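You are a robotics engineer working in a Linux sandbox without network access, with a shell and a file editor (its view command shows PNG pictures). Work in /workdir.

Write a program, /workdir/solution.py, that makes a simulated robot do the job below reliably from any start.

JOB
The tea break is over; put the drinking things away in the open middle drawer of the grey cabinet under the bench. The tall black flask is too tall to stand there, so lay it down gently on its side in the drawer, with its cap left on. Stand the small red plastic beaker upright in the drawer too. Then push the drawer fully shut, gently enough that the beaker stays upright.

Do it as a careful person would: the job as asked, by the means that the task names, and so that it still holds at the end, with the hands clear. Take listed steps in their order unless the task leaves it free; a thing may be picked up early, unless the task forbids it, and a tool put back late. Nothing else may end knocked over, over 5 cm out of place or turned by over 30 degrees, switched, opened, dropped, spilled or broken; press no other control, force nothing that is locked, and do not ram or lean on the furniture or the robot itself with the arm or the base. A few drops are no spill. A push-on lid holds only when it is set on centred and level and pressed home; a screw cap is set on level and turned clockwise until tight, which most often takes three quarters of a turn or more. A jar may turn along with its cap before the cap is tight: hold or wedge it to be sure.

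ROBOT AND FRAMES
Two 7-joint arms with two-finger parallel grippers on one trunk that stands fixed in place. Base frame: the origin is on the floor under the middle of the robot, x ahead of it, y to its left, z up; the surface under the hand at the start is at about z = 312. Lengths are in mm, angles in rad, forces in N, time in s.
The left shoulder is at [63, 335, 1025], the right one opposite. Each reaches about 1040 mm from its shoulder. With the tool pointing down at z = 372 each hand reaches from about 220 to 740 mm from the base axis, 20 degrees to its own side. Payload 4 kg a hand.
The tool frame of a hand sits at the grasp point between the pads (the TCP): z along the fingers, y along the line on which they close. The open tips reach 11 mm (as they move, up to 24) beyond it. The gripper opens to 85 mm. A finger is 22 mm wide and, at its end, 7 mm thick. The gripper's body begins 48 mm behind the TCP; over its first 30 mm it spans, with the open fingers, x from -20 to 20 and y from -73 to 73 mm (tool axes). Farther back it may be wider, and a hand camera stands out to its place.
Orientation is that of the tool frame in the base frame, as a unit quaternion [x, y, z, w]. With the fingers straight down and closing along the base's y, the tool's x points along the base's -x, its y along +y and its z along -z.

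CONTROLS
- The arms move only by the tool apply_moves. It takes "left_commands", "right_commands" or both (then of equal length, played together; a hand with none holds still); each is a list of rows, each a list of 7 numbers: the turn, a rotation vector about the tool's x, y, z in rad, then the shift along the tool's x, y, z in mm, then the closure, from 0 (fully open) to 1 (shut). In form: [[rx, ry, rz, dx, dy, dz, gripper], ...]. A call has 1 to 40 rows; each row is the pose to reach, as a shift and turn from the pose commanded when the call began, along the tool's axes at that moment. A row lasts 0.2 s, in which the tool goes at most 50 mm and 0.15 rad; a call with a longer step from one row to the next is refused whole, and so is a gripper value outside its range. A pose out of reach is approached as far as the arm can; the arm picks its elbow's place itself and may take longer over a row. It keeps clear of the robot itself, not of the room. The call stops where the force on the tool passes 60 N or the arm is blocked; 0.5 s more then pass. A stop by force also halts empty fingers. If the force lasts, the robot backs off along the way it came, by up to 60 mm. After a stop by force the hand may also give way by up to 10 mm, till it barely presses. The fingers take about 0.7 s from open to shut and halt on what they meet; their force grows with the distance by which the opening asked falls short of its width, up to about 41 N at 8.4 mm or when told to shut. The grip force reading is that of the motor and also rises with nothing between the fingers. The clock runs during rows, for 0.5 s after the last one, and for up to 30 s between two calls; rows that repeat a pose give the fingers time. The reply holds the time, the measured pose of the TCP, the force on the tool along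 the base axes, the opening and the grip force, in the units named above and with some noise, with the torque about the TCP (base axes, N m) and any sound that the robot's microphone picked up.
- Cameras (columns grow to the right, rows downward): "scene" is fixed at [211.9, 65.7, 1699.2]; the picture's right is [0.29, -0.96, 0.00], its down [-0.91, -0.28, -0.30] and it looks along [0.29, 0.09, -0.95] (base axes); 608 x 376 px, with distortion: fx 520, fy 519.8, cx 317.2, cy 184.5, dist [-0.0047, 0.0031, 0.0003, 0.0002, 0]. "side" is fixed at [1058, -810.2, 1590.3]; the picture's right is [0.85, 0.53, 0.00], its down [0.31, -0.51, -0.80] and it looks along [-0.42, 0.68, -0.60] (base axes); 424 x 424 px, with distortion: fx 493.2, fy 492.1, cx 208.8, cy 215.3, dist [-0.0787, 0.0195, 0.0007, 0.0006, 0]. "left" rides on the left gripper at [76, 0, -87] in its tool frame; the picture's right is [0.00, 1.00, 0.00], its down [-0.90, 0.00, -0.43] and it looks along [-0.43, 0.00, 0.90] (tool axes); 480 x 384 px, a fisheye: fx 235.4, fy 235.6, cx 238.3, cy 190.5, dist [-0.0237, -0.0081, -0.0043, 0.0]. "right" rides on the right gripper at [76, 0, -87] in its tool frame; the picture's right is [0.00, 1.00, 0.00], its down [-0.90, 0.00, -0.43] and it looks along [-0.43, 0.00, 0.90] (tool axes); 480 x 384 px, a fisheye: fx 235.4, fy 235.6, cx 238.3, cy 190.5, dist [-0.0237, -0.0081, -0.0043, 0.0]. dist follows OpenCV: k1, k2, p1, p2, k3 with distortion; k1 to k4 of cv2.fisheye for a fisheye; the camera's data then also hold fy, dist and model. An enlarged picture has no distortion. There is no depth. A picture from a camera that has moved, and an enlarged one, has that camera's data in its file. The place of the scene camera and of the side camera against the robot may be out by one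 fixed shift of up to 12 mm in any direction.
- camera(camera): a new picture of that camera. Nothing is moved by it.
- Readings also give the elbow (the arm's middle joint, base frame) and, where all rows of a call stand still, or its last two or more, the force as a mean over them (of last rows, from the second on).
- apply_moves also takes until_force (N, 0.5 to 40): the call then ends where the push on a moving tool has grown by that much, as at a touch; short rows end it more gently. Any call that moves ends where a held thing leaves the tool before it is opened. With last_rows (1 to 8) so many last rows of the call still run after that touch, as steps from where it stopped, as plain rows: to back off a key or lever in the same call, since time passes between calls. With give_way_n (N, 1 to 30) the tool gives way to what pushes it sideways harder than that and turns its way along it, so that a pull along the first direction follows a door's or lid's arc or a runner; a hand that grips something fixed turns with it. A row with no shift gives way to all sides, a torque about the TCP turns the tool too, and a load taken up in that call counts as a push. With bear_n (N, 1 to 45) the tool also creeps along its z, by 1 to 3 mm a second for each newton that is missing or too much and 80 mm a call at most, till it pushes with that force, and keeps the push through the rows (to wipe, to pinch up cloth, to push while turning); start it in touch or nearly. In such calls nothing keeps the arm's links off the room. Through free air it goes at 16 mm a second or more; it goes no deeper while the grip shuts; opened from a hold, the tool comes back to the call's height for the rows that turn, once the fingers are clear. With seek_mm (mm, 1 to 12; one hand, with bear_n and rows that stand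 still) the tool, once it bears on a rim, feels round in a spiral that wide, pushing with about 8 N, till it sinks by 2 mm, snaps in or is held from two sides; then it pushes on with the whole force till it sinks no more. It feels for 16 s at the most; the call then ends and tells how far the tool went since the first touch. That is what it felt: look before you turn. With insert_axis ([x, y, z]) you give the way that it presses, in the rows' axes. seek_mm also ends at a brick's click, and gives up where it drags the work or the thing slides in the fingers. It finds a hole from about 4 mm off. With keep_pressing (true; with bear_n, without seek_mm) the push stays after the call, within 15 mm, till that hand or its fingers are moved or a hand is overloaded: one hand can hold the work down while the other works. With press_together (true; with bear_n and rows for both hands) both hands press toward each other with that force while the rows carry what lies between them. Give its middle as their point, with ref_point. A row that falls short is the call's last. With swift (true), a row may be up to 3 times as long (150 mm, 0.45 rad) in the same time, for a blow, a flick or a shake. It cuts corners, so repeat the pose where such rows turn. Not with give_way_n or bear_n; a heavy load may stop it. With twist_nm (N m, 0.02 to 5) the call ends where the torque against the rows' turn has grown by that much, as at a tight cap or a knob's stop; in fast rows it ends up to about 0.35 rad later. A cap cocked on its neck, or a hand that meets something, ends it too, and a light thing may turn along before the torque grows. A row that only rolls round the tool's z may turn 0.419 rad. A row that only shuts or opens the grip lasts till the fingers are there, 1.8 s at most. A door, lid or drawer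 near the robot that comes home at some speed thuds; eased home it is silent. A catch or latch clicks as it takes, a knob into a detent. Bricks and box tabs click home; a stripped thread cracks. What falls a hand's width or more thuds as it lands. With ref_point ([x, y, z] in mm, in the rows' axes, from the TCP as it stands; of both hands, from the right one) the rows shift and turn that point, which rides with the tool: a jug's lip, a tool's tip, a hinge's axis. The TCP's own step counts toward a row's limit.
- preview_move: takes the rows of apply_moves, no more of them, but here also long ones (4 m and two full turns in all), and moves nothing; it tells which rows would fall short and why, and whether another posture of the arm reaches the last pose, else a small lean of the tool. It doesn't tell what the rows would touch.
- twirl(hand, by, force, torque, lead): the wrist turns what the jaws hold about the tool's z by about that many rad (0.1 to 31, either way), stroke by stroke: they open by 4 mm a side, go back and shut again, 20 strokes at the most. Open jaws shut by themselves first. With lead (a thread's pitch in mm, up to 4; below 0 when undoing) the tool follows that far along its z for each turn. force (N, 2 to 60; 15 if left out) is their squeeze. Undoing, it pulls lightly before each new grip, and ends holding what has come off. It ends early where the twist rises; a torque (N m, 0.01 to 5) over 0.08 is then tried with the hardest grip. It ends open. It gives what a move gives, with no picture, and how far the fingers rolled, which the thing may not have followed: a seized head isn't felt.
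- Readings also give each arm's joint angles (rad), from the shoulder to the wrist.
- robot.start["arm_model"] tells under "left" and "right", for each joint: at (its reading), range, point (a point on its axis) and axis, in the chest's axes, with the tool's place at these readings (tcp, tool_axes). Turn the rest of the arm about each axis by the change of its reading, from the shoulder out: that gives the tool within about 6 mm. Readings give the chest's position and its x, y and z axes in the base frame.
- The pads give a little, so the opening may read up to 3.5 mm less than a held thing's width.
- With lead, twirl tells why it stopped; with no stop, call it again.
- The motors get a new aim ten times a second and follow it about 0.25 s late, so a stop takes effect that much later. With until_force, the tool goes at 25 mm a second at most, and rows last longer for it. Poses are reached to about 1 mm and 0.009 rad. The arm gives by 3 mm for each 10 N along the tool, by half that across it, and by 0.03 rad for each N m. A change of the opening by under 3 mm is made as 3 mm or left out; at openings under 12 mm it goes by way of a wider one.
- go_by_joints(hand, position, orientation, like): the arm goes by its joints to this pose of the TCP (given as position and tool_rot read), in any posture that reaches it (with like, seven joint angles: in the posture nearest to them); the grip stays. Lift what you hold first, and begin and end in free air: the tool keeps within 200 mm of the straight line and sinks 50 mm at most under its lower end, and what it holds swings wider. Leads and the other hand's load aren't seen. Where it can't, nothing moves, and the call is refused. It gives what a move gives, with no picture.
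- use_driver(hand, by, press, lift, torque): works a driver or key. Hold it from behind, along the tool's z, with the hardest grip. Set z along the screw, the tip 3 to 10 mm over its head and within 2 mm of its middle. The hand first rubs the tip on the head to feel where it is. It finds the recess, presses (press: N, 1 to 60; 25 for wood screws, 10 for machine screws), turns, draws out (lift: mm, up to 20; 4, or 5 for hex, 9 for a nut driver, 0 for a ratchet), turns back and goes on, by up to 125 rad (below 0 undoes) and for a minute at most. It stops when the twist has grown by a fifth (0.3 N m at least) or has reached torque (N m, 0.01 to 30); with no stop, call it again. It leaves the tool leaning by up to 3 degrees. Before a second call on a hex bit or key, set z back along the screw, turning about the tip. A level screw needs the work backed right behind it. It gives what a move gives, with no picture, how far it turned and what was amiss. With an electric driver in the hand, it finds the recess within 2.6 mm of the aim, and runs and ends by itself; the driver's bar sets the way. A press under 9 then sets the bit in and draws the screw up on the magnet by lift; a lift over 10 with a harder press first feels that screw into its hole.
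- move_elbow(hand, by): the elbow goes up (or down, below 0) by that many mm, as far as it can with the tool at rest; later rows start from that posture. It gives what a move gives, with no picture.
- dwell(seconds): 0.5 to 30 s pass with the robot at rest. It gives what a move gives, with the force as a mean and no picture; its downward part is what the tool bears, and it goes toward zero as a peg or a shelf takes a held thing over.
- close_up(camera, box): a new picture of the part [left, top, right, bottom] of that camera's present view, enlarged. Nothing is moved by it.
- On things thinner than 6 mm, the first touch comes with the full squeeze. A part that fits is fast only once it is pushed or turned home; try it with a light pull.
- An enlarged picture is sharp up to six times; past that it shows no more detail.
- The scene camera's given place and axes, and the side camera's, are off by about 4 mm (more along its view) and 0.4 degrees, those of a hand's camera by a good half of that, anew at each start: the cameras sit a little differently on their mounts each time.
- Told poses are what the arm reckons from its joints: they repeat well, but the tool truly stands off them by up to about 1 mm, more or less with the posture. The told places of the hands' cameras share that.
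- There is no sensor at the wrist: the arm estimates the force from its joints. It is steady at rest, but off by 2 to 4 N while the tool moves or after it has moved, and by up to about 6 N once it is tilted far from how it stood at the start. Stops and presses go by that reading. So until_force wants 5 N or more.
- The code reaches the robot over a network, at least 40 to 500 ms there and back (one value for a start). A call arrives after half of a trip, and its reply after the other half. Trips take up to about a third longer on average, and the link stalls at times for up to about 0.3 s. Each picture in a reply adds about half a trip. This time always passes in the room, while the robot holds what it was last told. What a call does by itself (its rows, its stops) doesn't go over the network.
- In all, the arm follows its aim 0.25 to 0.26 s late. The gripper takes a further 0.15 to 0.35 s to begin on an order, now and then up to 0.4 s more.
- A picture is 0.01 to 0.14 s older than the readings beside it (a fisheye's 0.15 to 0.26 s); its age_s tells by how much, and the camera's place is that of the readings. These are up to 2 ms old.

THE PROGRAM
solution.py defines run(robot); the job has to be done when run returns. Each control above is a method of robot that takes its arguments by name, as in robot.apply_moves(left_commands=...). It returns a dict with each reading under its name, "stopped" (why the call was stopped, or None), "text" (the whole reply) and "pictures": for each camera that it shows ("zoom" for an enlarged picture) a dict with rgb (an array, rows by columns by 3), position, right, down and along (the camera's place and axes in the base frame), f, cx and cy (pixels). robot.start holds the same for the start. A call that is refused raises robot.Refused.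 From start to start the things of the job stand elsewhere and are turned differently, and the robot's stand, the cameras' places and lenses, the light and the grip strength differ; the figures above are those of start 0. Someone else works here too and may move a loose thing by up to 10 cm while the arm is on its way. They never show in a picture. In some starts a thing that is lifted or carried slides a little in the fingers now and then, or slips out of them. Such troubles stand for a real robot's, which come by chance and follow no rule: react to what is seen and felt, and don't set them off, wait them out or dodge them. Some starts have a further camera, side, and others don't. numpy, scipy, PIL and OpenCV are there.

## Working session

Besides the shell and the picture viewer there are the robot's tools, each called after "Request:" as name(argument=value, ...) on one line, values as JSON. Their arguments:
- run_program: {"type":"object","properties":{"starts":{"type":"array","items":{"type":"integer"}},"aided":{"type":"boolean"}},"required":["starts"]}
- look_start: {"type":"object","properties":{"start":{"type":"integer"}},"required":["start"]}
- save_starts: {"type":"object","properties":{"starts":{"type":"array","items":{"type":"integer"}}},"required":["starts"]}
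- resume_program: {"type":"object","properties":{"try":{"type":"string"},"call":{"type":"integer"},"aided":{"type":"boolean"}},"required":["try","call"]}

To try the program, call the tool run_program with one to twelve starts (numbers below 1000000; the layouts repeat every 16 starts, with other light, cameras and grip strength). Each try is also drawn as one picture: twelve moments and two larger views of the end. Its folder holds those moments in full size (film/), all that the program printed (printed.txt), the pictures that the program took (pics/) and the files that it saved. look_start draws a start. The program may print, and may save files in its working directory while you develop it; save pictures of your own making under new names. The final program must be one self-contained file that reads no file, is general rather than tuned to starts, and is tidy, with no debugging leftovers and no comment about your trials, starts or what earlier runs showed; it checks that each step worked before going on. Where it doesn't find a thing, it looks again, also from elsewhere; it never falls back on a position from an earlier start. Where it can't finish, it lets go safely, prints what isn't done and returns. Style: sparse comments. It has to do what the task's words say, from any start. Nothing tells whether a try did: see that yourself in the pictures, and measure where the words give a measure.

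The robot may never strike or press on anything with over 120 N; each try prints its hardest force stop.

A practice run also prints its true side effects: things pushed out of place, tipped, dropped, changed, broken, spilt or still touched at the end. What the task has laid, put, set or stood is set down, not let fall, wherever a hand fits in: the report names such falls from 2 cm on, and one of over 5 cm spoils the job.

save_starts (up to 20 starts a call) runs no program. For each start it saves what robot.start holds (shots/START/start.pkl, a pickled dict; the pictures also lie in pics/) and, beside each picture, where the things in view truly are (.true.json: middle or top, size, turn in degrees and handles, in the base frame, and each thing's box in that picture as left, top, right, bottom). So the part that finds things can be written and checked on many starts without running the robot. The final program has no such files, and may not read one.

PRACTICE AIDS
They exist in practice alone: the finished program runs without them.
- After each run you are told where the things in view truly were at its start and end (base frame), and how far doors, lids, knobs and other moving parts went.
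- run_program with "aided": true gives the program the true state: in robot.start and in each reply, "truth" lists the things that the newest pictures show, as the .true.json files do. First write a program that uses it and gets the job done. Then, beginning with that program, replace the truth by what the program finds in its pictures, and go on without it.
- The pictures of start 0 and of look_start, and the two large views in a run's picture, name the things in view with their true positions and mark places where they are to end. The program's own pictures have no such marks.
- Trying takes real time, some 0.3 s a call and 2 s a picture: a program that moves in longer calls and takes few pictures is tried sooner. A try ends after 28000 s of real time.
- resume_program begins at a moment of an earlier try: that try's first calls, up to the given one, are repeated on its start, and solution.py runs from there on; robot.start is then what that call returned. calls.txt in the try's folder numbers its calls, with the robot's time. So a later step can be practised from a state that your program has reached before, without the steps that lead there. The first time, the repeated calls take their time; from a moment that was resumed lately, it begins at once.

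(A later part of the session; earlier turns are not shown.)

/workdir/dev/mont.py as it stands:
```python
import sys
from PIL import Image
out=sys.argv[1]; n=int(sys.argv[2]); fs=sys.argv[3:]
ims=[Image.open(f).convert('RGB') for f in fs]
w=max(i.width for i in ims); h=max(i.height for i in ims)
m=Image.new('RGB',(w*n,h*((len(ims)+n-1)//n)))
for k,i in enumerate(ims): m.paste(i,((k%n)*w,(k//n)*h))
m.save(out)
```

Request:
run_program(starts=[0,11], aided=true)

```text
start 0: the program ran to its end; ended at 173 s after 93 calls; force stops 0; side effects: none; picture: runs/006_start0/film.png
truly, at the start (base frame, mm): black flask middle [491.0, 274.0, 911.0], turned -171.0 degrees; middle grey cabinet drawer inside top [568.0, -26.0, 312.0], turned -45.0 degrees; red beaker middle [667.0, 242.0, 814.0], turned 37.0 degrees; middle grey cabinet drawer middle [522.0, -71.0, 348.0], slid to 400.0 (shut 0.0, open 455.0); flask cap middle [491.0, 274.0, 1035.0], turned -171.0 degrees; ribbed case lid middle [710.0, 539.0, 791.0], turned -48.0 degrees; ribbed case lid middle [585.0, 671.0, 844.0], turned 63.0 degrees; card case middle [585.0, 671.0, 841.0], turned 63.0 degrees; ribbed case lid middle [796.0, 437.0, 806.0], turned 54.0 degrees; ribbed case lid middle [585.0, 675.0, 819.0], turned 59.0 degrees; ribbed case lid middle [484.0, 723.0, 869.0], turned 45.0 degrees; card case middle [585.0, 675.0, 816.0], turned 59.0 degrees; card case middle [484.0, 723.0, 866.0], turned 45.0 degrees; ribbed case lid middle [586.0, 675.0, 794.0], turned 63.0 degrees; ribbed case lid middle [482.0, 725.0, 844.0], turned 49.0 degrees; card case middle [586.0, 675.0, 791.0], turned 63.0 degrees
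truly, at the end (base frame, mm): black flask middle [842.0, 167.0, 346.0], turned 135.0 degrees; red beaker middle [725.0, 244.0, 346.0], turned -35.0 degrees; middle grey cabinet drawer middle [805.0, 212.0, 348.0], slid to -0.0 (shut 0.0, open 455.0); top grey cabinet drawer middle [808.0, 214.0, 503.0], slid to 0.0 (shut 0.0, open 455.0); ribbed case lid middle [484.0, 723.0, 869.0], turned 45.0 degrees; card case middle [484.0, 723.0, 866.0], turned 45.0 degrees; ribbed case lid middle [482.0, 725.0, 844.0], turned 49.0 degrees; card case middle [482.0, 725.0, 841.0], turned 49.0 degrees; ribbed case lid middle [585.0, 671.0, 844.0], turned 63.0 degrees; ribbed case lid middle [486.0, 726.0, 819.0], turned 45.0 degrees
truly, parts that move: middle grey cabinet drawer slides from 0 (shut) to 455 (open) mm: 400 at the start, 0 to 400 on the way, -0 at the end; top grey cabinet drawer slides from 0 (shut) to 455 (open) mm: 0 at the start, 0 to 0 on the way, 0 at the end; bottom grey cabinet drawer slides from 0 (shut) to 455 (open) mm: 0 at the start, 0 to 0 on the way, 0 at the end
2] w 0.0 29.9 [-0.831, 1.759, -0.047, 1.768, 1.33, -0.778, -2.599] {}
push [-126.32  425.  ] [ 0.72  0.07 -0.69] [ 0.74 -0.17 -0.65] [-0.63  0.15 -0.76]
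   apply_moves right 143.7 None [442.9, -332.7, 441.5] F [0.7, -1.8, -0.6] T [0.2, -0.1, 0.39] w 0.0 29.6 [-0.756, 1.768, -0.117, 1.759, 1.223, -0.745, -2.56] {}
   apply_moves right 145.9 None [467.1, -308.2, 441.2] F [-2.6, -3.7, 0.7] T [0.1, -0.2, 0.07] w 0.0 29.5 [-0.686, 1.768, -0.166, 1.749, 1.129, -0.724, -2.562] {}
   apply_moves right 148.2 None [495.3, -278.4, 440.8] F [-3.8, -4.9, 0.3] T [-0.01, -0.1, 0.19] w 0.0 29.2 [-0.62, 1.787, -0.227, 1.728, 1.011, -0.723, -2.522] {}
   apply_moves right 150.6 None [524.0, -248.2, 441.0] F [-0.6, -4.3, -0.9] T [0.15, 0.16, 0.53] w 0.0 30.3 [-0.531, 1.794, -0.276, 1.702, 0.885, -0.726, -2.508] {}
   apply_moves right 155.3 None [592.9, -177.5, 441.9] F [-2.3, -4.9, -0.2] T [0.18, 0.07, 0.35] w 0.0 29.4 [-0.333, 1.805, -0.387, 1.58, 0.637, -0.702, -2.506] {}
   apply_moves right 159.9 None [662.9, -106.0, 441.9] F [-2.9, -3.4, 0.6] T [0.1, -0.04, 0.35] w 0.0 29.4 [-0.133, 1.819, -0.468, 1.375, 0.419, -0.632, -2.532] {}
   apply_moves right 162.4 None [697.6, -71.1, 441.5] F [-1.1, -2.9, 2.2] T [0.05, 0.31, 0.5] w 0.0 29.8 [-0.037, 1.833, -0.503, 1.237, 0.314, -0.562, -2.529] {}
   apply_moves right 164.5 None [718.7, -49.3, 440.8] F [-0.2, -4.4, 1.4] T [0.21, 0.23, 0.46] w 0.0 29.3 [0.04, 1.84, -0.497, 1.143, 0.234, -0.532, -2.546] {}
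   apply_moves right 165.6 None [725.4, -40.9, 440.5] F [1.8, -2.2, -0.4] T [0.23, 0.08, 0.5] w 0.0 30.0 [0.052, 1.85, -0.511, 1.103, 0.237, -0.504, -2.552] {'heard': 'click'}
{'name': 'middle grey cabinet drawer', 'centre': [805.0, 212.0, 348.0], 'handles': [[638.0, 44.0, 368.0]], 'moves': 'slides', 'axis': [-0.71, -0.71, 0.0], 'now': 0.0, 'shut_open': [0.0, 455.0]}
   apply_moves right 169.9 stopped in row 19 (right hand): the force on the tool changed by as much as was asked; the commanded pose now lies on the row's line, as far along as the tool got [733.4, -33.7, 439.5] F [0.1, -2.8, 0.9] T [0.17, -0.02, 0.37] w 0.0 29.5 [0.079, 1.852, -0.511, 1.061, 0.199, -0.476, -2.541] {'stopped in row 19 (right hand)': "the force on the tool changed by as much as was asked; the commanded pose now lies on the row's line, as far along as the tool got"}
end [ 1.83 -0.17 -1.09]
   apply_moves right 172.3 None [648.6, -121.0, 440.7] F [2.0, -1.2, 0.8] T [0.25, 0.19, 0.44] w 0.0 29.8 [-0.182, 1.822, -0.469, 1.421, 0.452, -0.641, -2.501] {}

start 11: the program ran to its end; ended at 170 s after 83 calls; force stops 0; side effects: none; picture: runs/006_start11/film.png
truly, at the start (base frame, mm): black flask middle [897.0, 1.0, 911.0], turned -29.0 degrees; middle grey cabinet drawer inside top [504.0, -179.0, 312.0], turned -135.0 degrees; red beaker middle [817.0, -154.0, 814.0], turned -83.0 degrees; middle grey cabinet drawer middle [459.0, -133.0, 348.0], slid to 400.0 (shut 0.0, open 455.0); ribbed case lid middle [593.0, -545.0, 831.0], turned -43.0 degrees; card case middle [593.0, -545.0, 828.0], turned -43.0 degrees; finished case crate middle [474.0, -587.0, 865.0], turned -135.0 degrees; ribbed case lid middle [594.0, -544.0, 806.0], turned -45.0 degrees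; card case middle [594.0, -544.0, 803.0], turned -45.0 degrees; ribbed case lid middle [528.0, -611.0, 806.0], turned -42.0 degrees; card case middle [528.0, -611.0, 803.0], turned -42.0 degrees
truly, at the end (base frame, mm): black flask middle [695.0, -457.0, 346.0], turned -135.0 degrees; red beaker middle [774.0, -337.0, 346.0], turned -162.0 degrees; middle grey cabinet drawer middle [742.0, -416.0, 348.0], slid to -0.0 (shut 0.0, open 455.0); top grey cabinet drawer middle [744.0, -419.0, 503.0], slid to 0.0 (shut 0.0, open 455.0)
truly, parts that move: middle grey cabinet drawer slides from 0 (shut) to 455 (open) mm: 400 at the start, 0 to 400 on the way, -0 at the end; top grey cabinet drawer slides from 0 (shut) to 455 (open) mm: 0 at the start, 0 to 0 on the way, 0 at the end; bottom grey cabinet drawer slides from 0 (shut) to 455 (open) mm: 0 at the start, 0 to 0 on the way, 0 at the end
 0.8] T [0.21, 0.32, 0.14] w 0.0 32.3 [0.916, 1.667, -0.559, 1.042, -1.974, -0.913, 0.424] {}
push [106.61 425.  ] [ 0.26 -0.02 -0.97] [ 0.91  0.14 -0.4 ] [0.39 0.06 0.92]
   apply_moves right 141.3 None [369.8, 106.5, 448.4] F [-0.2, 0.9, 0.9] T [-0.14, 0.03, -0.03] w 0.0 31.7 [0.841, 1.649, -0.534, 1.1, -1.944, -0.88, 0.44] {}
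   apply_moves right 143.3 None [393.3, 82.8, 448.0] F [-1.9, 1.8, 0.7] T [-0.06, 0.16, 0.04] w 0.0 31.9 [0.81, 1.639, -0.499, 1.134, -1.915, -0.866, 0.431] {}
   apply_moves right 145.4 None [422.1, 54.7, 446.9] F [-2.6, 1.5, 0.7] T [0.05, 0.01, 0.02] w 0.0 32.4 [0.813, 1.648, -0.445, 1.129, -1.881, -0.899, 0.433] {}
   apply_moves right 147.6 None [448.9, 27.1, 446.7] F [-3.6, 2.1, -2.5] T [-0.18, -0.2, 0.06] w 0.0 31.9 [0.815, 1.653, -0.384, 1.141, -1.838, -0.913, 0.398] {}
   apply_moves right 152.2 None [515.7, -41.6, 444.0] F [-2.0, 2.6, -0.2] T [0.08, 0.21, -0.11] w 0.0 32.3 [0.819, 1.71, -0.237, 1.117, -1.74, -0.963, 0.361] {}
   apply_moves right 156.8 None [584.9, -111.5, 439.4] F [-3.2, 2.6, 2.0] T [0.25, 0.37, -0.02] w 0.0 32.5 [0.801, 1.819, -0.082, 1.035, -1.641, -1.012, 0.319] {}
   apply_moves right 159.4 None [620.6, -147.8, 437.3] F [0.0, 2.9, 1.7] T [-0.13, 0.34, -0.28] w 0.0 31.7 [0.775, 1.892, -0.01, 0.953, -1.606, -1.042, 0.33] {}
   apply_moves right 161.2 None [638.7, -166.8, 435.5] F [-2.5, 2.9, 2.4] T [0.05, 0.33, -0.2] w 0.0 32.3 [0.763, 1.944, 0.035, 0.897, -1.58, -1.063, 0.335] {}
   apply_moves right 163.1 None [648.1, -177.6, 434.8] F [0.4, -1.5, 2.2] T [0.25, 0.27, 0.06] w 0.0 31.8 [0.749, 1.965, 0.052, 0.867, -1.573, -1.07, 0.339] {'heard': 'click'}
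{'name': 'middle grey cabinet drawer', 'centre': [742.0, -416.0, 348.0], 'handles': [[574.0, -249.0, 368.0]], 'moves': 'slides', 'axis': [-0.71, 0.71, 0.0], 'now': 0.0, 'shut_open': [0.0, 455.0]}
   apply_moves right 167.7 stopped in row 19 (right hand): the force on the tool changed by as much as was asked; the commanded pose now lies on the row's line, as far along as the tool got [654.7, -184.0, 434.0] F [0.9, 0.9, 3.0] T [0.08, 0.42, -0.16] w 0.0 32.4 [0.738, 1.976, 0.066, 0.859, -1.557, -1.065, 0.333] {'stopped in row 19 (right hand)': "the force on the tool changed by as much as was asked; the commanded pose now lies on the row's line, as far along as the tool got"}
end [ 1.24 -0.29 -0.56]
   apply_moves right 170.1 None [570.9, -98.0, 441.0] F [1.9, -1.5, 1.0] T [0.1, 0.16, -0.24] w 0.0 32.2 [0.798, 1.791, -0.127, 1.061, -1.646, -1.011, 0.323] {}
```

View /workdir/runs/006_start0/film.png

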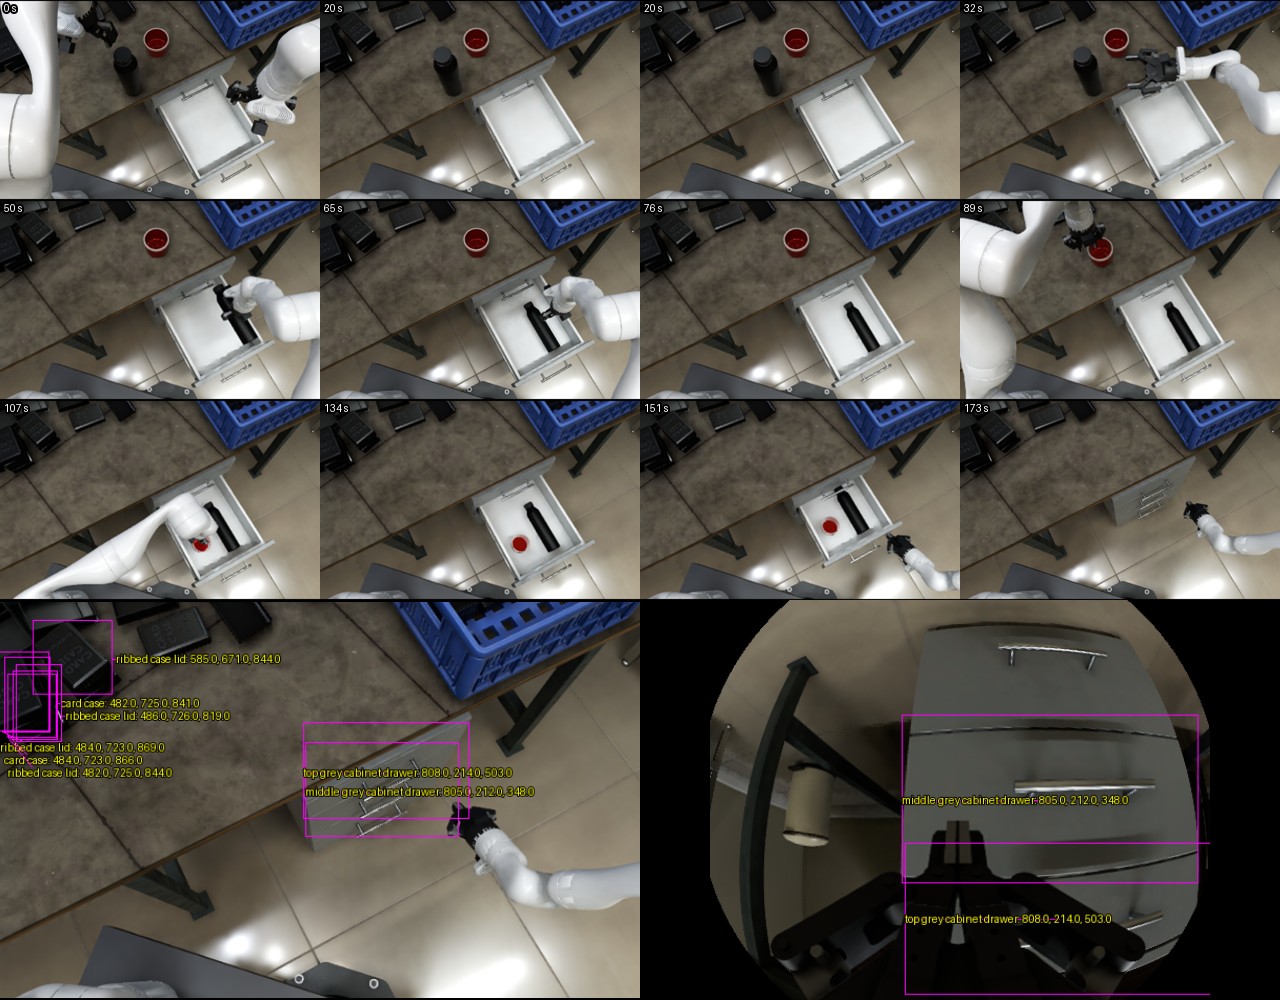

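```bash
cd /workdir; grep -v "go_by_joints\|^route" runs/006_start0/printed.txt | sed -E 's/\[[-0-9., ]{40,}\] \{\}//; s/([0-9]\.[0-9]{2})[0-9]+/\1/g; s/the commanded pose now.*got//' | cut -c1-230 | head -58; grep go_by runs/006_start0/printed.txt | awk '{print $3}' | tr '\n' ' '
```

```text
   apply_moves left 1.8 None [500.0, 354.9, 1210.1] F [-0.7, 1.0, -0.3] T [-0.16, 0.04, -0.04] w 85.2 0.1 
   apply_moves right 3.7 None [450.9, -86.6, 1210.5] F [1.5, 1.1, 0.4] T [-0.26, 0.23, -0.09] w 85.2 0.0 
truth {'name': 'black flask', 'centre': [491.0, 274.0, 911.0], 'size': [69.0, 69.0, 263.0], 'yaw': -171.0, 'tilt': 0, 'foot_top_z': [780.0, 1043.0]}
truth {'name': 'red beaker', 'centre': [667.0, 242.0, 814.0], 'size': [86.0, 84.0, 68.0], 'yaw': 37.0, 'tilt': 0, 'foot_top_z': [780.0, 848.0]}
truth {'name': 'black flask', 'centre': [491.0, 274.0, 911.0], 'size': [69.0, 69.0, 263.0], 'yaw': -171.0, 'tilt': 0, 'foot_top_z': [780.0, 1043.0]}
beaker left 0.0 pick 0.46 total 1.08
booked [-236.   80.  312.]
flask left 0.0 pick 1.42 total 4.72
flask right 0.0 pick 0.92 total 1.72
   apply_moves right 23.1 None [320.9, -516.3, 1220.8] F [3.0, 0.2, 0.5] T [-0.03, 0.29, 0.41] w 85.2 0.0 
truth {'name': 'black flask', 'centre': [491.0, 274.0, 911.0], 'size': [69.0, 69.0, 263.0], 'yaw': -171.0, 'tilt': 0, 'foot_top_z': [780.0, 1043.0]}
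   apply_moves right 33.4 None [511.9, 218.0, 911.7] F [1.1, 0.0, -2.2] T [0.34, -0.06, 0.29] w 85.2 0.1 
truth {'name': 'black flask', 'centre': [491.0, 274.0, 911.0], 'size': [69.0, 69.0, 263.0], 'yaw': -171.0, 'tilt': 0, 'foot_top_z': [780.0, 1043.0]}
   apply_moves right 35.0 None [490.9, 273.6, 911.9] F [1.1, -0.5, -0.3] T [0.09, -0.24, 0.27] w 85.2 0.0 
truth {'name': 'black flask', 'centre': [491.0, 274.0, 911.0], 'size': [69.0, 69.0, 263.0], 'yaw': -171.0, 'tilt': 0, 'foot_top_z': [780.0, 1043.0]}
   apply_moves right 35.8 None [490.9, 274.3, 912.7] F [1.4, -0.4, -0.2] T [0.05, -0.19, 0.27] w 85.2 0.0 
   apply_moves right 37.5 None [491.4, 274.2, 913.0] F [1.4, -1.0, -0.2] T [0.0, -0.18, 0.28] w 66.8 40.3 
   apply_moves right 39.3 None [491.4, 273.7, 962.3] F [1.5, 0.3, -2.7] T [0.03, -0.11, 0.3] w 66.8 39.8 
   dwell right 40.3 None [491.4, 273.8, 962.0] F [1.5, 0.3, -2.7] T [0.03, -0.12, 0.28] w 66.8 40.0 
held Place(foot=array([-133.  ,   -0.44,   -0.05]), axis=array([1., 0., 0.])) {'name': 'black flask', 'centre': [491.0, 274.0, 961.0], 'size': [69.0, 69.0, 263.0], 'yaw': -172.0, 'tilt': 0, 'foot_top_z': [829.0, 1092.0]}
rest 0.51 [-206.5   -65.44  346.45]
above {'name': 'black flask', 'centre': [563.0, -123.0, 596.0], 'size': [69.0, 69.0, 263.0], 'yaw': 135.0, 'tilt': 90, 'foot_top_z': [555.0, 638.0]} expected [ 564.11 -121.81  596.5 ]
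   apply_moves right 53.6 None [564.5, -122.6, 376.3] F [0.8, -1.8, -1.3] T [0.11, 0.17, 0.06] w 66.8 40.0 
   apply_moves right 59.2 stopped in row 25 (right hand): the force on the tool changed by as much as was asked; "}
down [-0.43  0.53 -0.95]
   apply_moves right 60.9 None [564.0, -121.7, 345.5] F [0.4, -0.4, 1.6] T [-0.08, -0.1, -0.04] w 85.2 0.1 
   apply_moves right 64.9 None [564.4, -120.8, 594.8] F [2.3, -1.2, 2.2] T [0.21, 0.28, -0.13] w 85.2 0.1 
put {'name': 'black flask', 'centre': [558.0, -117.0, 346.0], 'size': [69.0, 69.0, 263.0], 'yaw': 135.0, 'tilt': 90, 'foot_top_z': [300.0, 392.0]} [ 564.11 -121.81  346.5 ]
truth {'name': 'red beaker', 'centre': [667.0, 242.0, 814.0], 'size': [86.0, 84.0, 68.0], 'yaw': 37.0, 'tilt': 0, 'foot_top_z': [780.0, 848.0]}
beaker left 0.5 pick 0.94 total 1.53
   apply_moves left 76.1 None [356.8, 534.7, 1208.2] F [1.2, -1.7, 0.0] T [0.19, 0.06, 0.04] w 36.0 0.1 
truth {'name': 'red beaker', 'centre': [667.0, 242.0, 814.0], 'size': [86.0, 84.0, 68.0], 'yaw': 37.0, 'tilt': 0, 'foot_top_z': [780.0, 848.0]}
   apply_moves left 82.9 None [642.3, 272.0, 903.9] F [0.7, 1.6, -0.3] T [-0.25, 0.15, -0.03] w 36.0 0.1 
truth {'name': 'red beaker', 'centre': [615.0, 285.0, 814.0], 'size': [86.0, 84.0, 68.0], 'yaw': 35.0, 'tilt': 0, 'foot_top_z': [780.0, 848.0]}
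   apply_moves left 84.1 None [642.3, 272.8, 964.1] F [0.6, 1.6, -1.1] T [-0.32, 0.0, 0.01] w 36.0 0.0 
SETBACK moved
truth {'name': 'red beaker', 'centre': [615.0, 285.0, 814.0], 'size': [86.0, 84.0, 68.0], 'yaw': 35.0, 'tilt': 0, 'foot_top_z': [780.0, 848.0]}
beaker left 0.0 pick 0.19 total 0.77
   apply_moves left 86.0 None [642.3, 272.6, 963.8] F [0.6, 1.5, -0.8] T [-0.32, 0.0, 0.03] w 36.0 0.0 
truth {'name': 'red beaker', 'centre': [615.0, 285.0, 814.0], 'size': [86.0, 84.0, 68.0], 'yaw': 35.0, 'tilt': 0, 'foot_top_z': [780.0, 848.0]}
   apply_moves left 89.1 None [589.3, 314.7, 903.7] F [-0.8, 0.3, -0.2] T [-0.07, -0.08, 0.0] w 36.0 0.0 
truth {'name': 'red beaker', 'centre': [615.0, 285.0, 814.0], 'size': [86.0, 84.0, 68.0], 'yaw': 35.0, 'tilt': 0, 'foot_top_z': [780.0, 848.0]}
   apply_moves left 90.5 None [589.8, 315.6, 844.5] F [0.2, 0.4, -0.6] T [-0.04, 0.1, -0.03] w 36.0 0.0 
truth {'name': 'red beaker', 'centre': [615.0, 285.0, 814.0], 'size': [86.0, 84.0, 68.0], 'yaw': 35.0, 'tilt': 0, 'foot_top_z': [780.0, 848.0]}
   apply_moves left 91.3 None [589.7, 315.9, 844.0] F [0.2, -0.3, -0.1] T [0.01, 0.07, -0.01] w 36.0 0.0 
   apply_moves left 93.1 None [590.0, 315.5, 845.0] F [0.9, -1.1, 1.8] T [-0.27, 0.02, -0.05] w 4.3 38.1 
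   apply_moves left 94.8 None [589.7, 314.9, 893.8] F [1.4, 1.4, -0.5] T [-0.13, 0.22, -0.08] w 4.3 37.3 
   dwell right 95.9 None [320.7, -516.0, 1220.9] F [0.6, -2.4, 1.4] T [0.17, 0.13, 0.39] w 85.2 0.0 
held Place(foot=array([-0.51, 39.35, 65.05]), axis=array([ 0.,  0., -1.])) {'name': 'red beaker', 'centre': [615.0, 285.0, 862.0], 'size': [86.0, 84.0, 68.0], 'yaw': 36.0, 'tilt': 2, 'foot_top_z': [827.0, 898.0]}
rest 0.30 [-197.84   89.95  377.  ]
above {'name': 'red beaker', 'centre': [442.0, -39.0, 596.0], 'size': [86.0, 84.0, 68.0], 'yaw': -34.0, 'tilt': 2, 'foot_top_z': [561.0, 632.0]} expected [440.72 -40.14 596.  ]
   apply_moves left 107.2 None [460.1, -6.9, 406.8] F [1.2, -1.8, -0.8] T [0.29, 0.2, -0.05] w 4.3 37.7 
   apply_moves left 112.7 stopped in row 25 (left hand): the force on the tool changed by as much as was asked; "}
down [ 0.23  0.52 -0.8 ]
   apply_moves left 115.0 None [459.7, -5.6, 375.5] F [1.1, 0.2, 1.0] T [0.01, 0.23, 0.03] w 30.0 0.0 
   apply_moves left 119.0 None [458.3, -4.9, 625.0] F [1.5, -0.2, -1.3] T [-0.04, 0.28, -0.13] w 30.0 0.2 
put {'name': 'red beaker', 'centre': [441.0, -40.0, 346.0], 'size': [86.0, 84.0, 68.0], 'yaw': -35.0, 'tilt': 0, 'foot_top_z': [312.0, 380.0]} [440.72 -40.14 346.  ]
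push 4.36 right [-0.8   1.76 -0.01  1.77  1.31 -0.82 -2.61] 1.21
7.2 10.6 13.7 16.6 19.6 25.9 28.9 31.7 43.0 46.6 50.0 68.8 70.6 72.3 74.2 78.7 80.5 87.5 99.5 101.7 103.6 124.8 126.3 129.0 133.9 136.7 139.2 142.1 
```

```bash
cd /workdir; ls runs/006_start0/pics | tr '\n' ' '; python3 dev/mont.py dev/m.png 5 $(ls runs/006_start0/pics/0[0-9][0-9]_{left,right}.png | sort | tail -n +3 | head -20)
```

```text
000_left.json 000_left.png 000_right.json 000_right.png 000_scene.json 000_scene.png 000_side.json 000_side.png 011_left.json 011_left.png 012_right.json 012_right.png 013_scene.json 013_scene.png 014_scene.json 014_scene.png 015_scene.json 015_scene.png 022_right.json 022_right.png 024_right.json 024_right.png 026_right.json 026_right.png 032_right.json 032_right.png 038_right.json 038_right.png 040_right.json 040_right.png 046_right.json 046_right.png 047_scene.json 047_scene.png 057_left.json 057_left.png 060_left.json 060_left.png 062_scene.json 062_scene.png 065_left.json 065_left.png 067_left.json 067_left.png 070_left.json 070_left.png 076_left.json 076_left.png 081_left.json 081_left.png 084_left.json 084_left.png 089_left.json 089_left.png 101_right.json 101_right.png 113_right.json 113_right.png 117_right.json 117_right.png 
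```

View /workdir/dev/m.png

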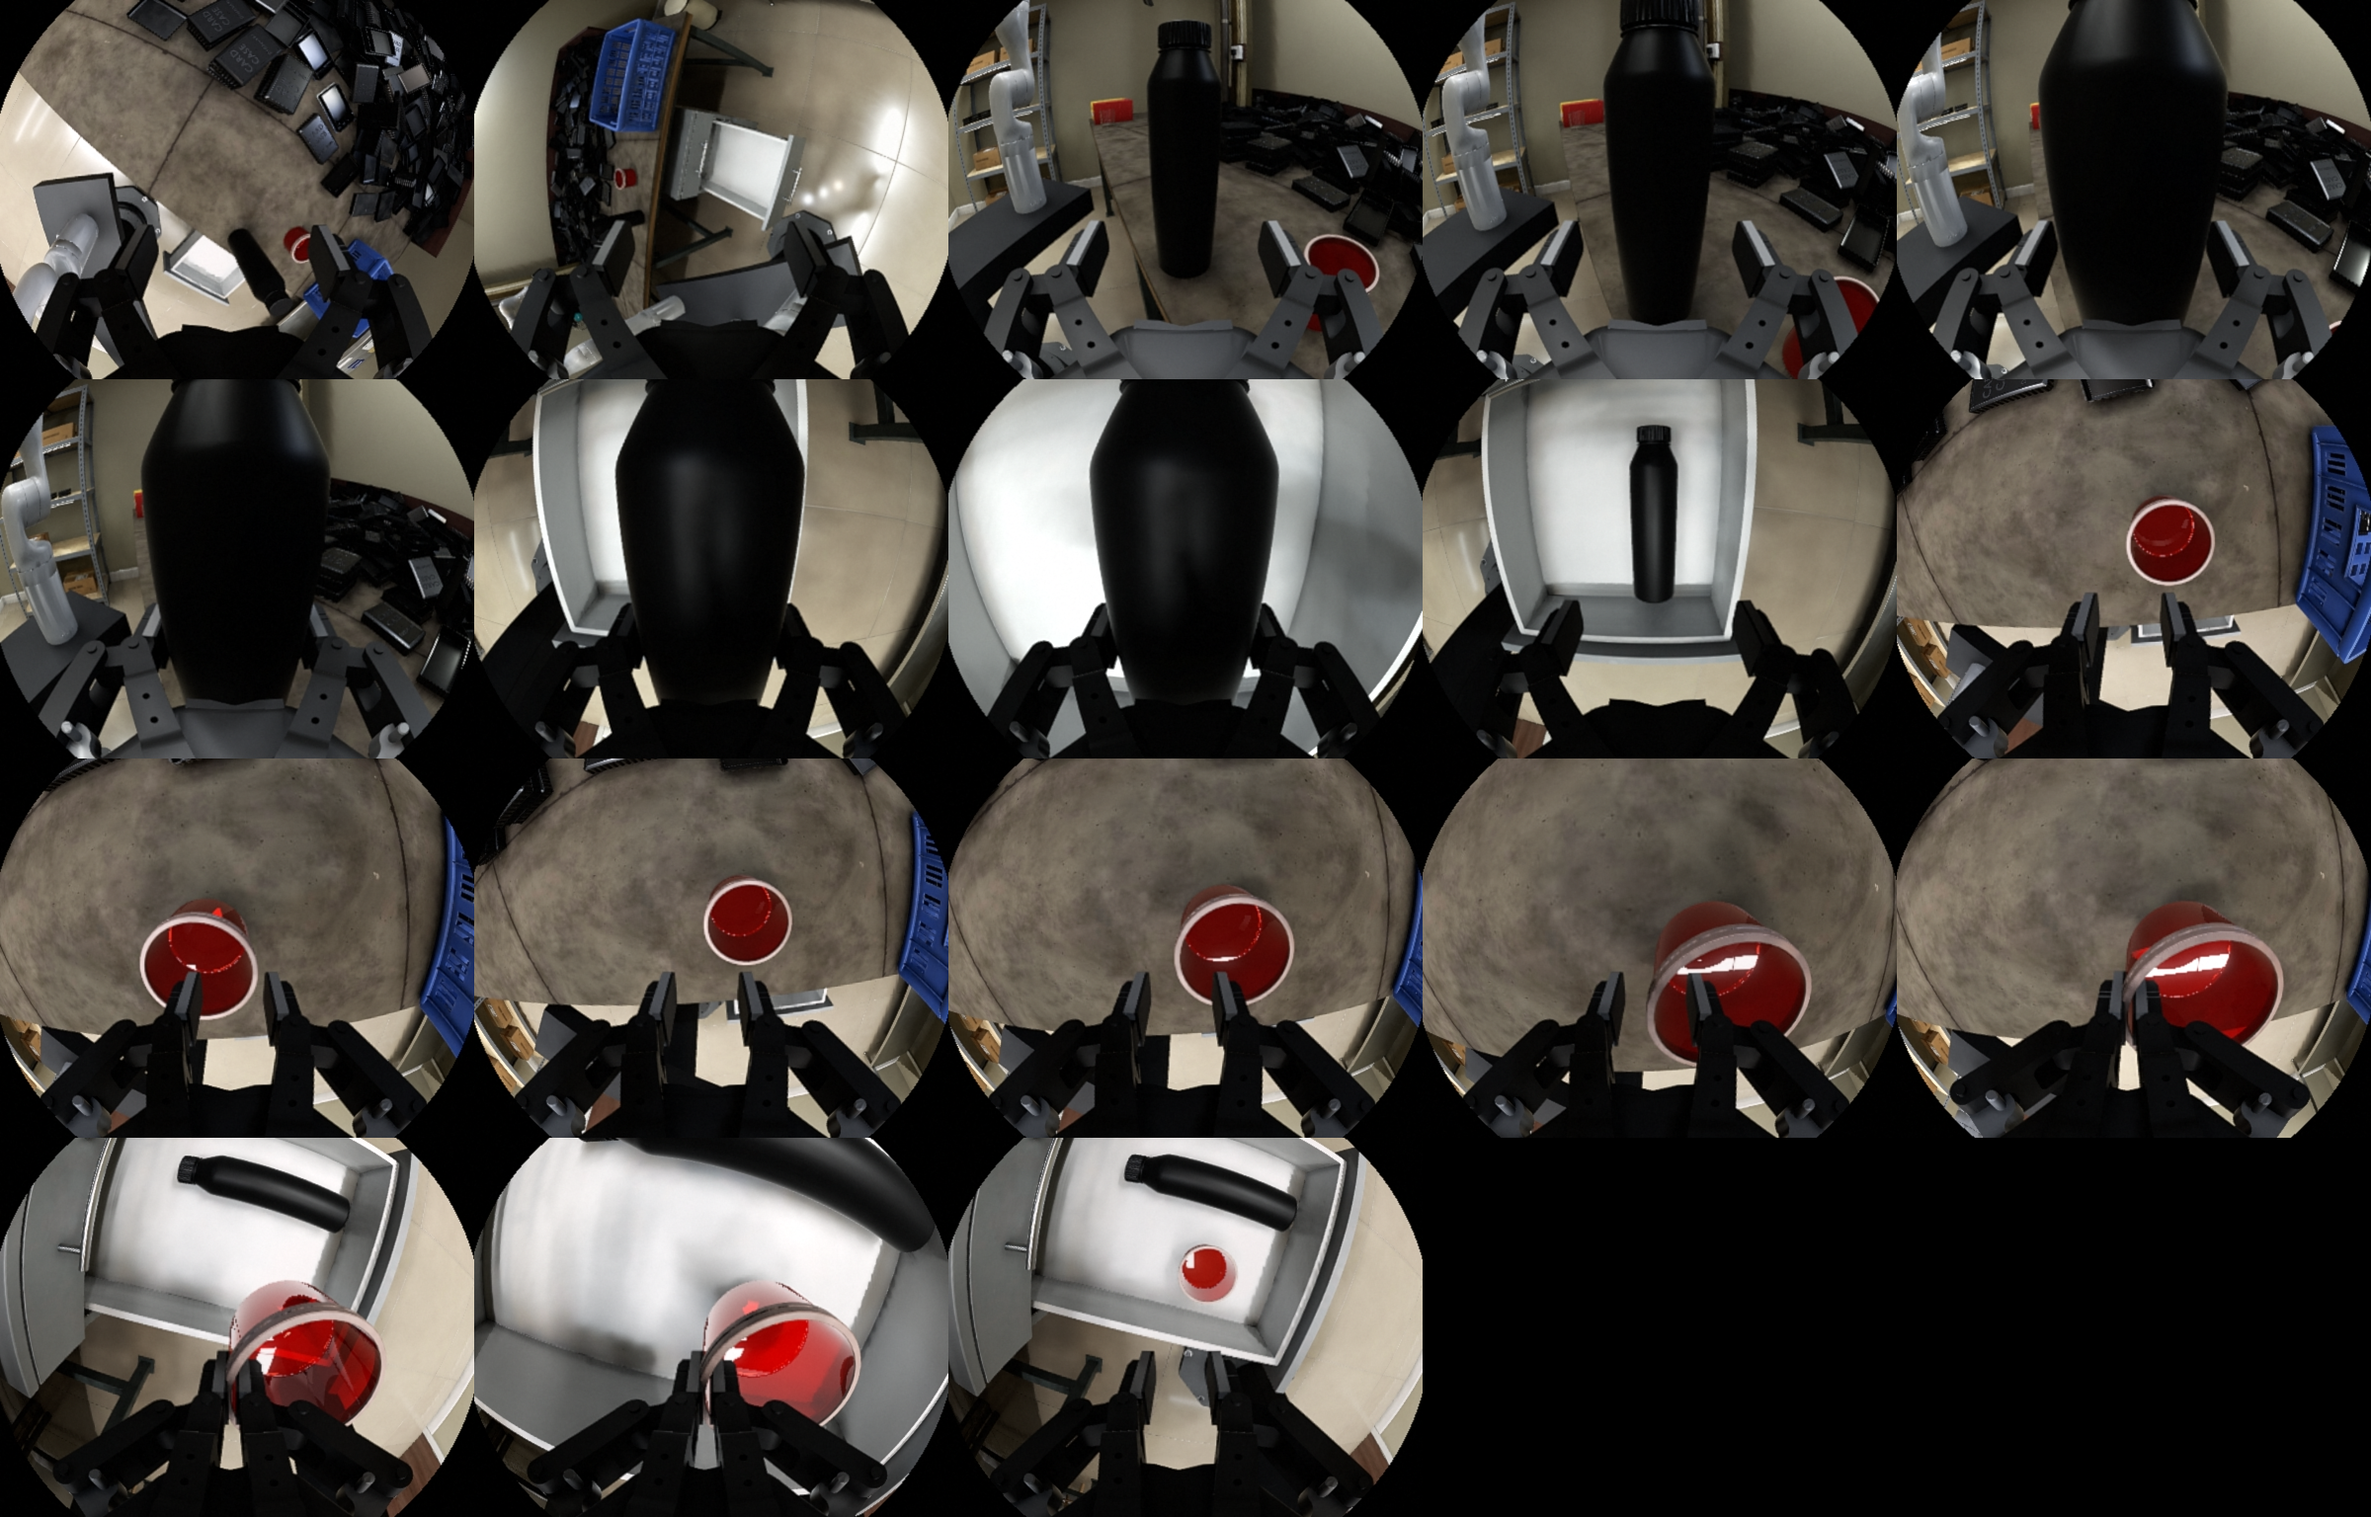

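```bash
cd /workdir; ls; ls src dev runs; wc -l src/*.py dev/*.py; cat src/a_head.py src/b_arm.py
```

```text
dev
pics
runs
shots
solution.py
src
start0
dev:
fake.py
kin.py
lib.py
m.png
m_left0.png
m_left1.png
m_right0.png
m_right1.png
m_scene0.png
m_scene1.png
m_side0.png
m_side1.png
mont.py
ov.py
ov2.py
summ.py
tmp_s.py
tri.py

runs:
003_start13
004_start13
005_start15
006_start0
006_start11

src:
a_head.py
b_arm.py
c_plan.py
e_job0.py
  108 src/a_head.py
   76 src/b_arm.py
  220 src/c_plan.py
  272 src/e_job0.py
   31 dev/fake.py
   26 dev/kin.py
   73 dev/lib.py
    8 dev/mont.py
   21 dev/ov.py
   21 dev/ov2.py
   12 dev/summ.py
  174 dev/tmp_s.py
   23 dev/tri.py
 1065 total
"""Lay the flask and stand the beaker in the open drawer, then push the drawer shut.

Lengths are in mm. The room frame has its origin on the floor under the middle of the
cabinet's face, x into the cabinet, y to the left and z up. Its place is found in pictures.
"""
from collections import namedtuple
from itertools import product

import cv2
import numpy as np
from scipy.spatial.transform import Rotation

UP = np.array([0.0, 0.0, 1.0])
HANDS = ("left", "right")

BENCH_Z, BENCH_EDGE = 780.0, -50.0
DRAWER_Z, WALL_TOP, PANEL_TOP = 312.0, 420.0, 458.0
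INNER_HALF, WALL, PANEL, PANEL_HALF = 165.5, 12.0, 18.0, 207.0
INNER_FRONT = 31.0

# Boxes are x0, x1, y0, y1, z0, z1: the furniture in the room frame, the trunk in the base frame.
FURNITURE = [
    (BENCH_EDGE - 3, 1000, -700, 2500, 690, BENCH_Z),
    (-30, 1000, 230, 2500, 0, 700),
    (-30, 1000, -700, -230, 0, 700),
    (0, 600, -230, 230, 0, 700),
    (-44, 0, -85, 85, 512, 526),  # top drawer's handle
    (-22, 284, -513, -107, BENCH_Z, 952),  # crate
    (285, 1000, -700, 350, BENCH_Z, 835),  # cases
    (265, 1000, 350, 2500, BENCH_Z, 885),
    (400, 1000, -700, 2500, BENCH_Z, 1020),
    (250, 1000, 950, 2500, BENCH_Z, 1400),
]
TRUNK = [
    (-95, 175, -465, 465, 685, 742),
    (-85, 85, -85, 85, 0, 700),
    (-230, 230, -230, 230, 0, 160),
    (-95, -15, -40, 40, 740, 1600),
    (-130, 70, -130, 130, 1440, 1700),
]

# Both things are round: their outline is a list of (height, radius) from the foot up.
Thing = namedtuple("Thing", "name outline radius height held_width")
FLASK = Thing("flask", [(2, 34.5), (222, 34.5), (236, 29), (244, 24), (266, 24)], 34.5, 266.0, (58, 76))
BEAKER = Thing("beaker", [(0, 37), (68, 42.5)], 42.5, 68.0, (0.8, 14))
Place = namedtuple("Place", "foot axis")
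FLASK_GRIP = 132.0  # height of the grip above the flask's foot
PINCH_RADIUS, PINCH_DEPTH = 39.5, 28.0  # the beaker is taken by its wall
SHUT_TIP = 24.0  # how far the shut fingers reach beyond the TCP
PUSH_Z = 425.0


class Setback(Exception):
    """A step did not work as planned."""


def unit(v):
    v = np.asarray(v, float)
    return v / (np.linalg.norm(v, axis=-1, keepdims=True) + 1e-12)


def heading(angle, dip=0.0):
    """Unit vector at this angle round z, dipping below the horizontal."""
    angle, dip = np.broadcast_arrays(angle, dip)
    return np.stack([np.cos(angle) * np.cos(dip), np.sin(angle) * np.cos(dip), -np.sin(dip)], -1)


def frame(z, x_hint):
    z = unit(z)
    y = unit(np.cross(z, x_hint))
    return np.stack([np.cross(y, z), y, z], -1)


def turn(rotvec):
    return Rotation.from_rotvec(rotvec).as_matrix()


def rotvec(matrix):
    return Rotation.from_matrix(matrix).as_rotvec()


class Room:
    """Where the cabinet stands, and how far its drawer is out."""

    def __init__(self, x, y, yaw, gap):
        self.origin = np.array([x, y, 0.0])
        self.yaw, self.gap = yaw, gap
        self.axes = turn(UP * yaw)

    def to_base(self, p):
        return np.asarray(p, float) @ self.axes.T + self.origin

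    def to_room(self, p):
        return (np.asarray(p, float) - self.origin) @ self.axes

    @staticmethod
    def drawer_boxes(gap):
        outer = INNER_HALF + WALL
        return [
            (-gap, PANEL - gap, -PANEL_HALF, PANEL_HALF, 280, PANEL_TOP),
            (-44 - gap, -gap, -85, 85, 361, 375),
            (-gap, INNER_FRONT - gap, -outer, outer, 280, WALL_TOP),
            (-gap, 50, INNER_HALF, outer, 280, WALL_TOP),
            (-gap, 50, -outer, -INNER_HALF, 280, WALL_TOP),
            (-gap, 50, -outer, outer, 280, DRAWER_Z),
        ]


# ---------------------------------------------------------------- arms

def hand_balls(width):
    """Balls (x, y, z, radius) that cover the wrist, its cameras and the gripper, in the tool frame."""
    half = width / 2
    tip = SHUT_TIP - 13 * (width / 85) ** 2
    balls = [(0, 0, -250, 56), (0, 0, -200, 48), (0, 0, -155, 48), (0, 0, -112, 46),
             (58, 27, -168, 36), (58, -27, -168, 36), (82, 0, -97, 27), (55, 0, -120, 24)]
    for s in (-1, 1):
        balls += [(0, s * (half + 4), tip - 11, 13), (0, s * (half + 7), tip - 29, 15),
                  (0, s * (0.75 * half + 20), tip - 52, 23), (0, s * (0.4 * half + 32), -76, 27)]
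    return np.array(balls, float)


class Arm:
    """Kinematics of one arm, for many postures at once."""

    def __init__(self, start, hand):
        model = start["arm_model"][hand]
        axes, chest = np.array(start["chest axes"]).T, np.array(start["chest position"])
        self.hand = hand
        self.side = 1 if hand == "left" else -1
        self.zero = np.array(model["at"])
        self.low, self.high = np.array(model["range"]).T
        self.points = np.array(model["point"]) @ axes.T + chest
        self.axes = unit(np.array(model["axis"]) @ axes.T)
        self.skew = np.cross(np.eye(3), self.axes[:, None])
        self.tcp = axes @ model["tcp"] + chest
        self.tool = axes @ np.array(model["tool_axes"]).T

    def forward(self, q):
        """TCP, tool axes, joint points and joint axes for postures q (n by 7)."""
        rot, shift = np.tile(np.eye(3), (len(q), 1, 1)), np.zeros((len(q), 3))
        points, axes = [], []
        for point, axis, k, angle in zip(self.points, self.axes, self.skew, (q - self.zero).T):
            points.append(rot @ point + shift)
            axes.append(rot @ axis)
            angle = angle[:, None, None]
            rot = rot @ (np.eye(3) + np.sin(angle) * k + (1 - np.cos(angle)) * (k @ k))
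            shift = points[-1] - rot @ point
        return rot @ self.tcp + shift, rot @ self.tool, np.stack(points, 1), np.stack(axes, 1)

    def solve(self, q, p, rot, rounds, damping=1e-4):
        """Least joint motion toward tool poses; also tells which of them were reached."""
        for k in range(rounds + 1):
            tcp, tool, points, axes = self.forward(q)
            error = np.hstack([(p - tcp) / 500, rotvec(rot @ tool.transpose(0, 2, 1))])
            if k == rounds:
                return q, np.abs(error).max(1) < 0.004
            jac = np.concatenate([np.cross(axes, tcp[:, None] - points) / 500, axes], 2)
            square = jac.transpose(0, 2, 1) @ jac + damping * np.eye(6)
            step = (jac @ np.linalg.solve(square, error[..., None]))[..., 0]
            step /= np.maximum(1, np.abs(step).max(1, keepdims=True) / 0.5)
            q = np.clip(q + step, self.low + 0.1, self.high - 0.1)

    def slack(self, q):
        """Angle left to the nearest joint limit."""
        return np.minimum(q - self.low, self.high - q).min(-1)

    def balls(self, q, tool_balls):
        """Centres and radii of balls over the upper arm (5), the forearm (5) and the hand."""
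        tcp, tool, points, _ = self.forward(q)
        shoulder, elbow, wrist = points[:, 1, None], points[:, 3, None], points[:, 5, None]
        share = np.linspace(0.2, 1, 5)[:, None]
        centres = np.concatenate([shoulder + share * (elbow - shoulder), elbow + share * (wrist - elbow),
                                  tcp[:, None] + tool_balls[:, :3] @ tool.transpose(0, 2, 1)], 1)
        radii = np.r_[68, 60, 62, 70, 78, 68, 54, 50, 60, 68, tool_balls[:, 3]]
        return centres, radii, tool

    def post(self):
        """Balls over the arm's foot and shoulder."""
        shoulder = self.points[1]
        return np.array([[*self.points[0, :2], shoulder[2] - drop, radius]
                         for drop, radius in ((0, 78), (70, 66), (140, 56), (210, 58))])
```

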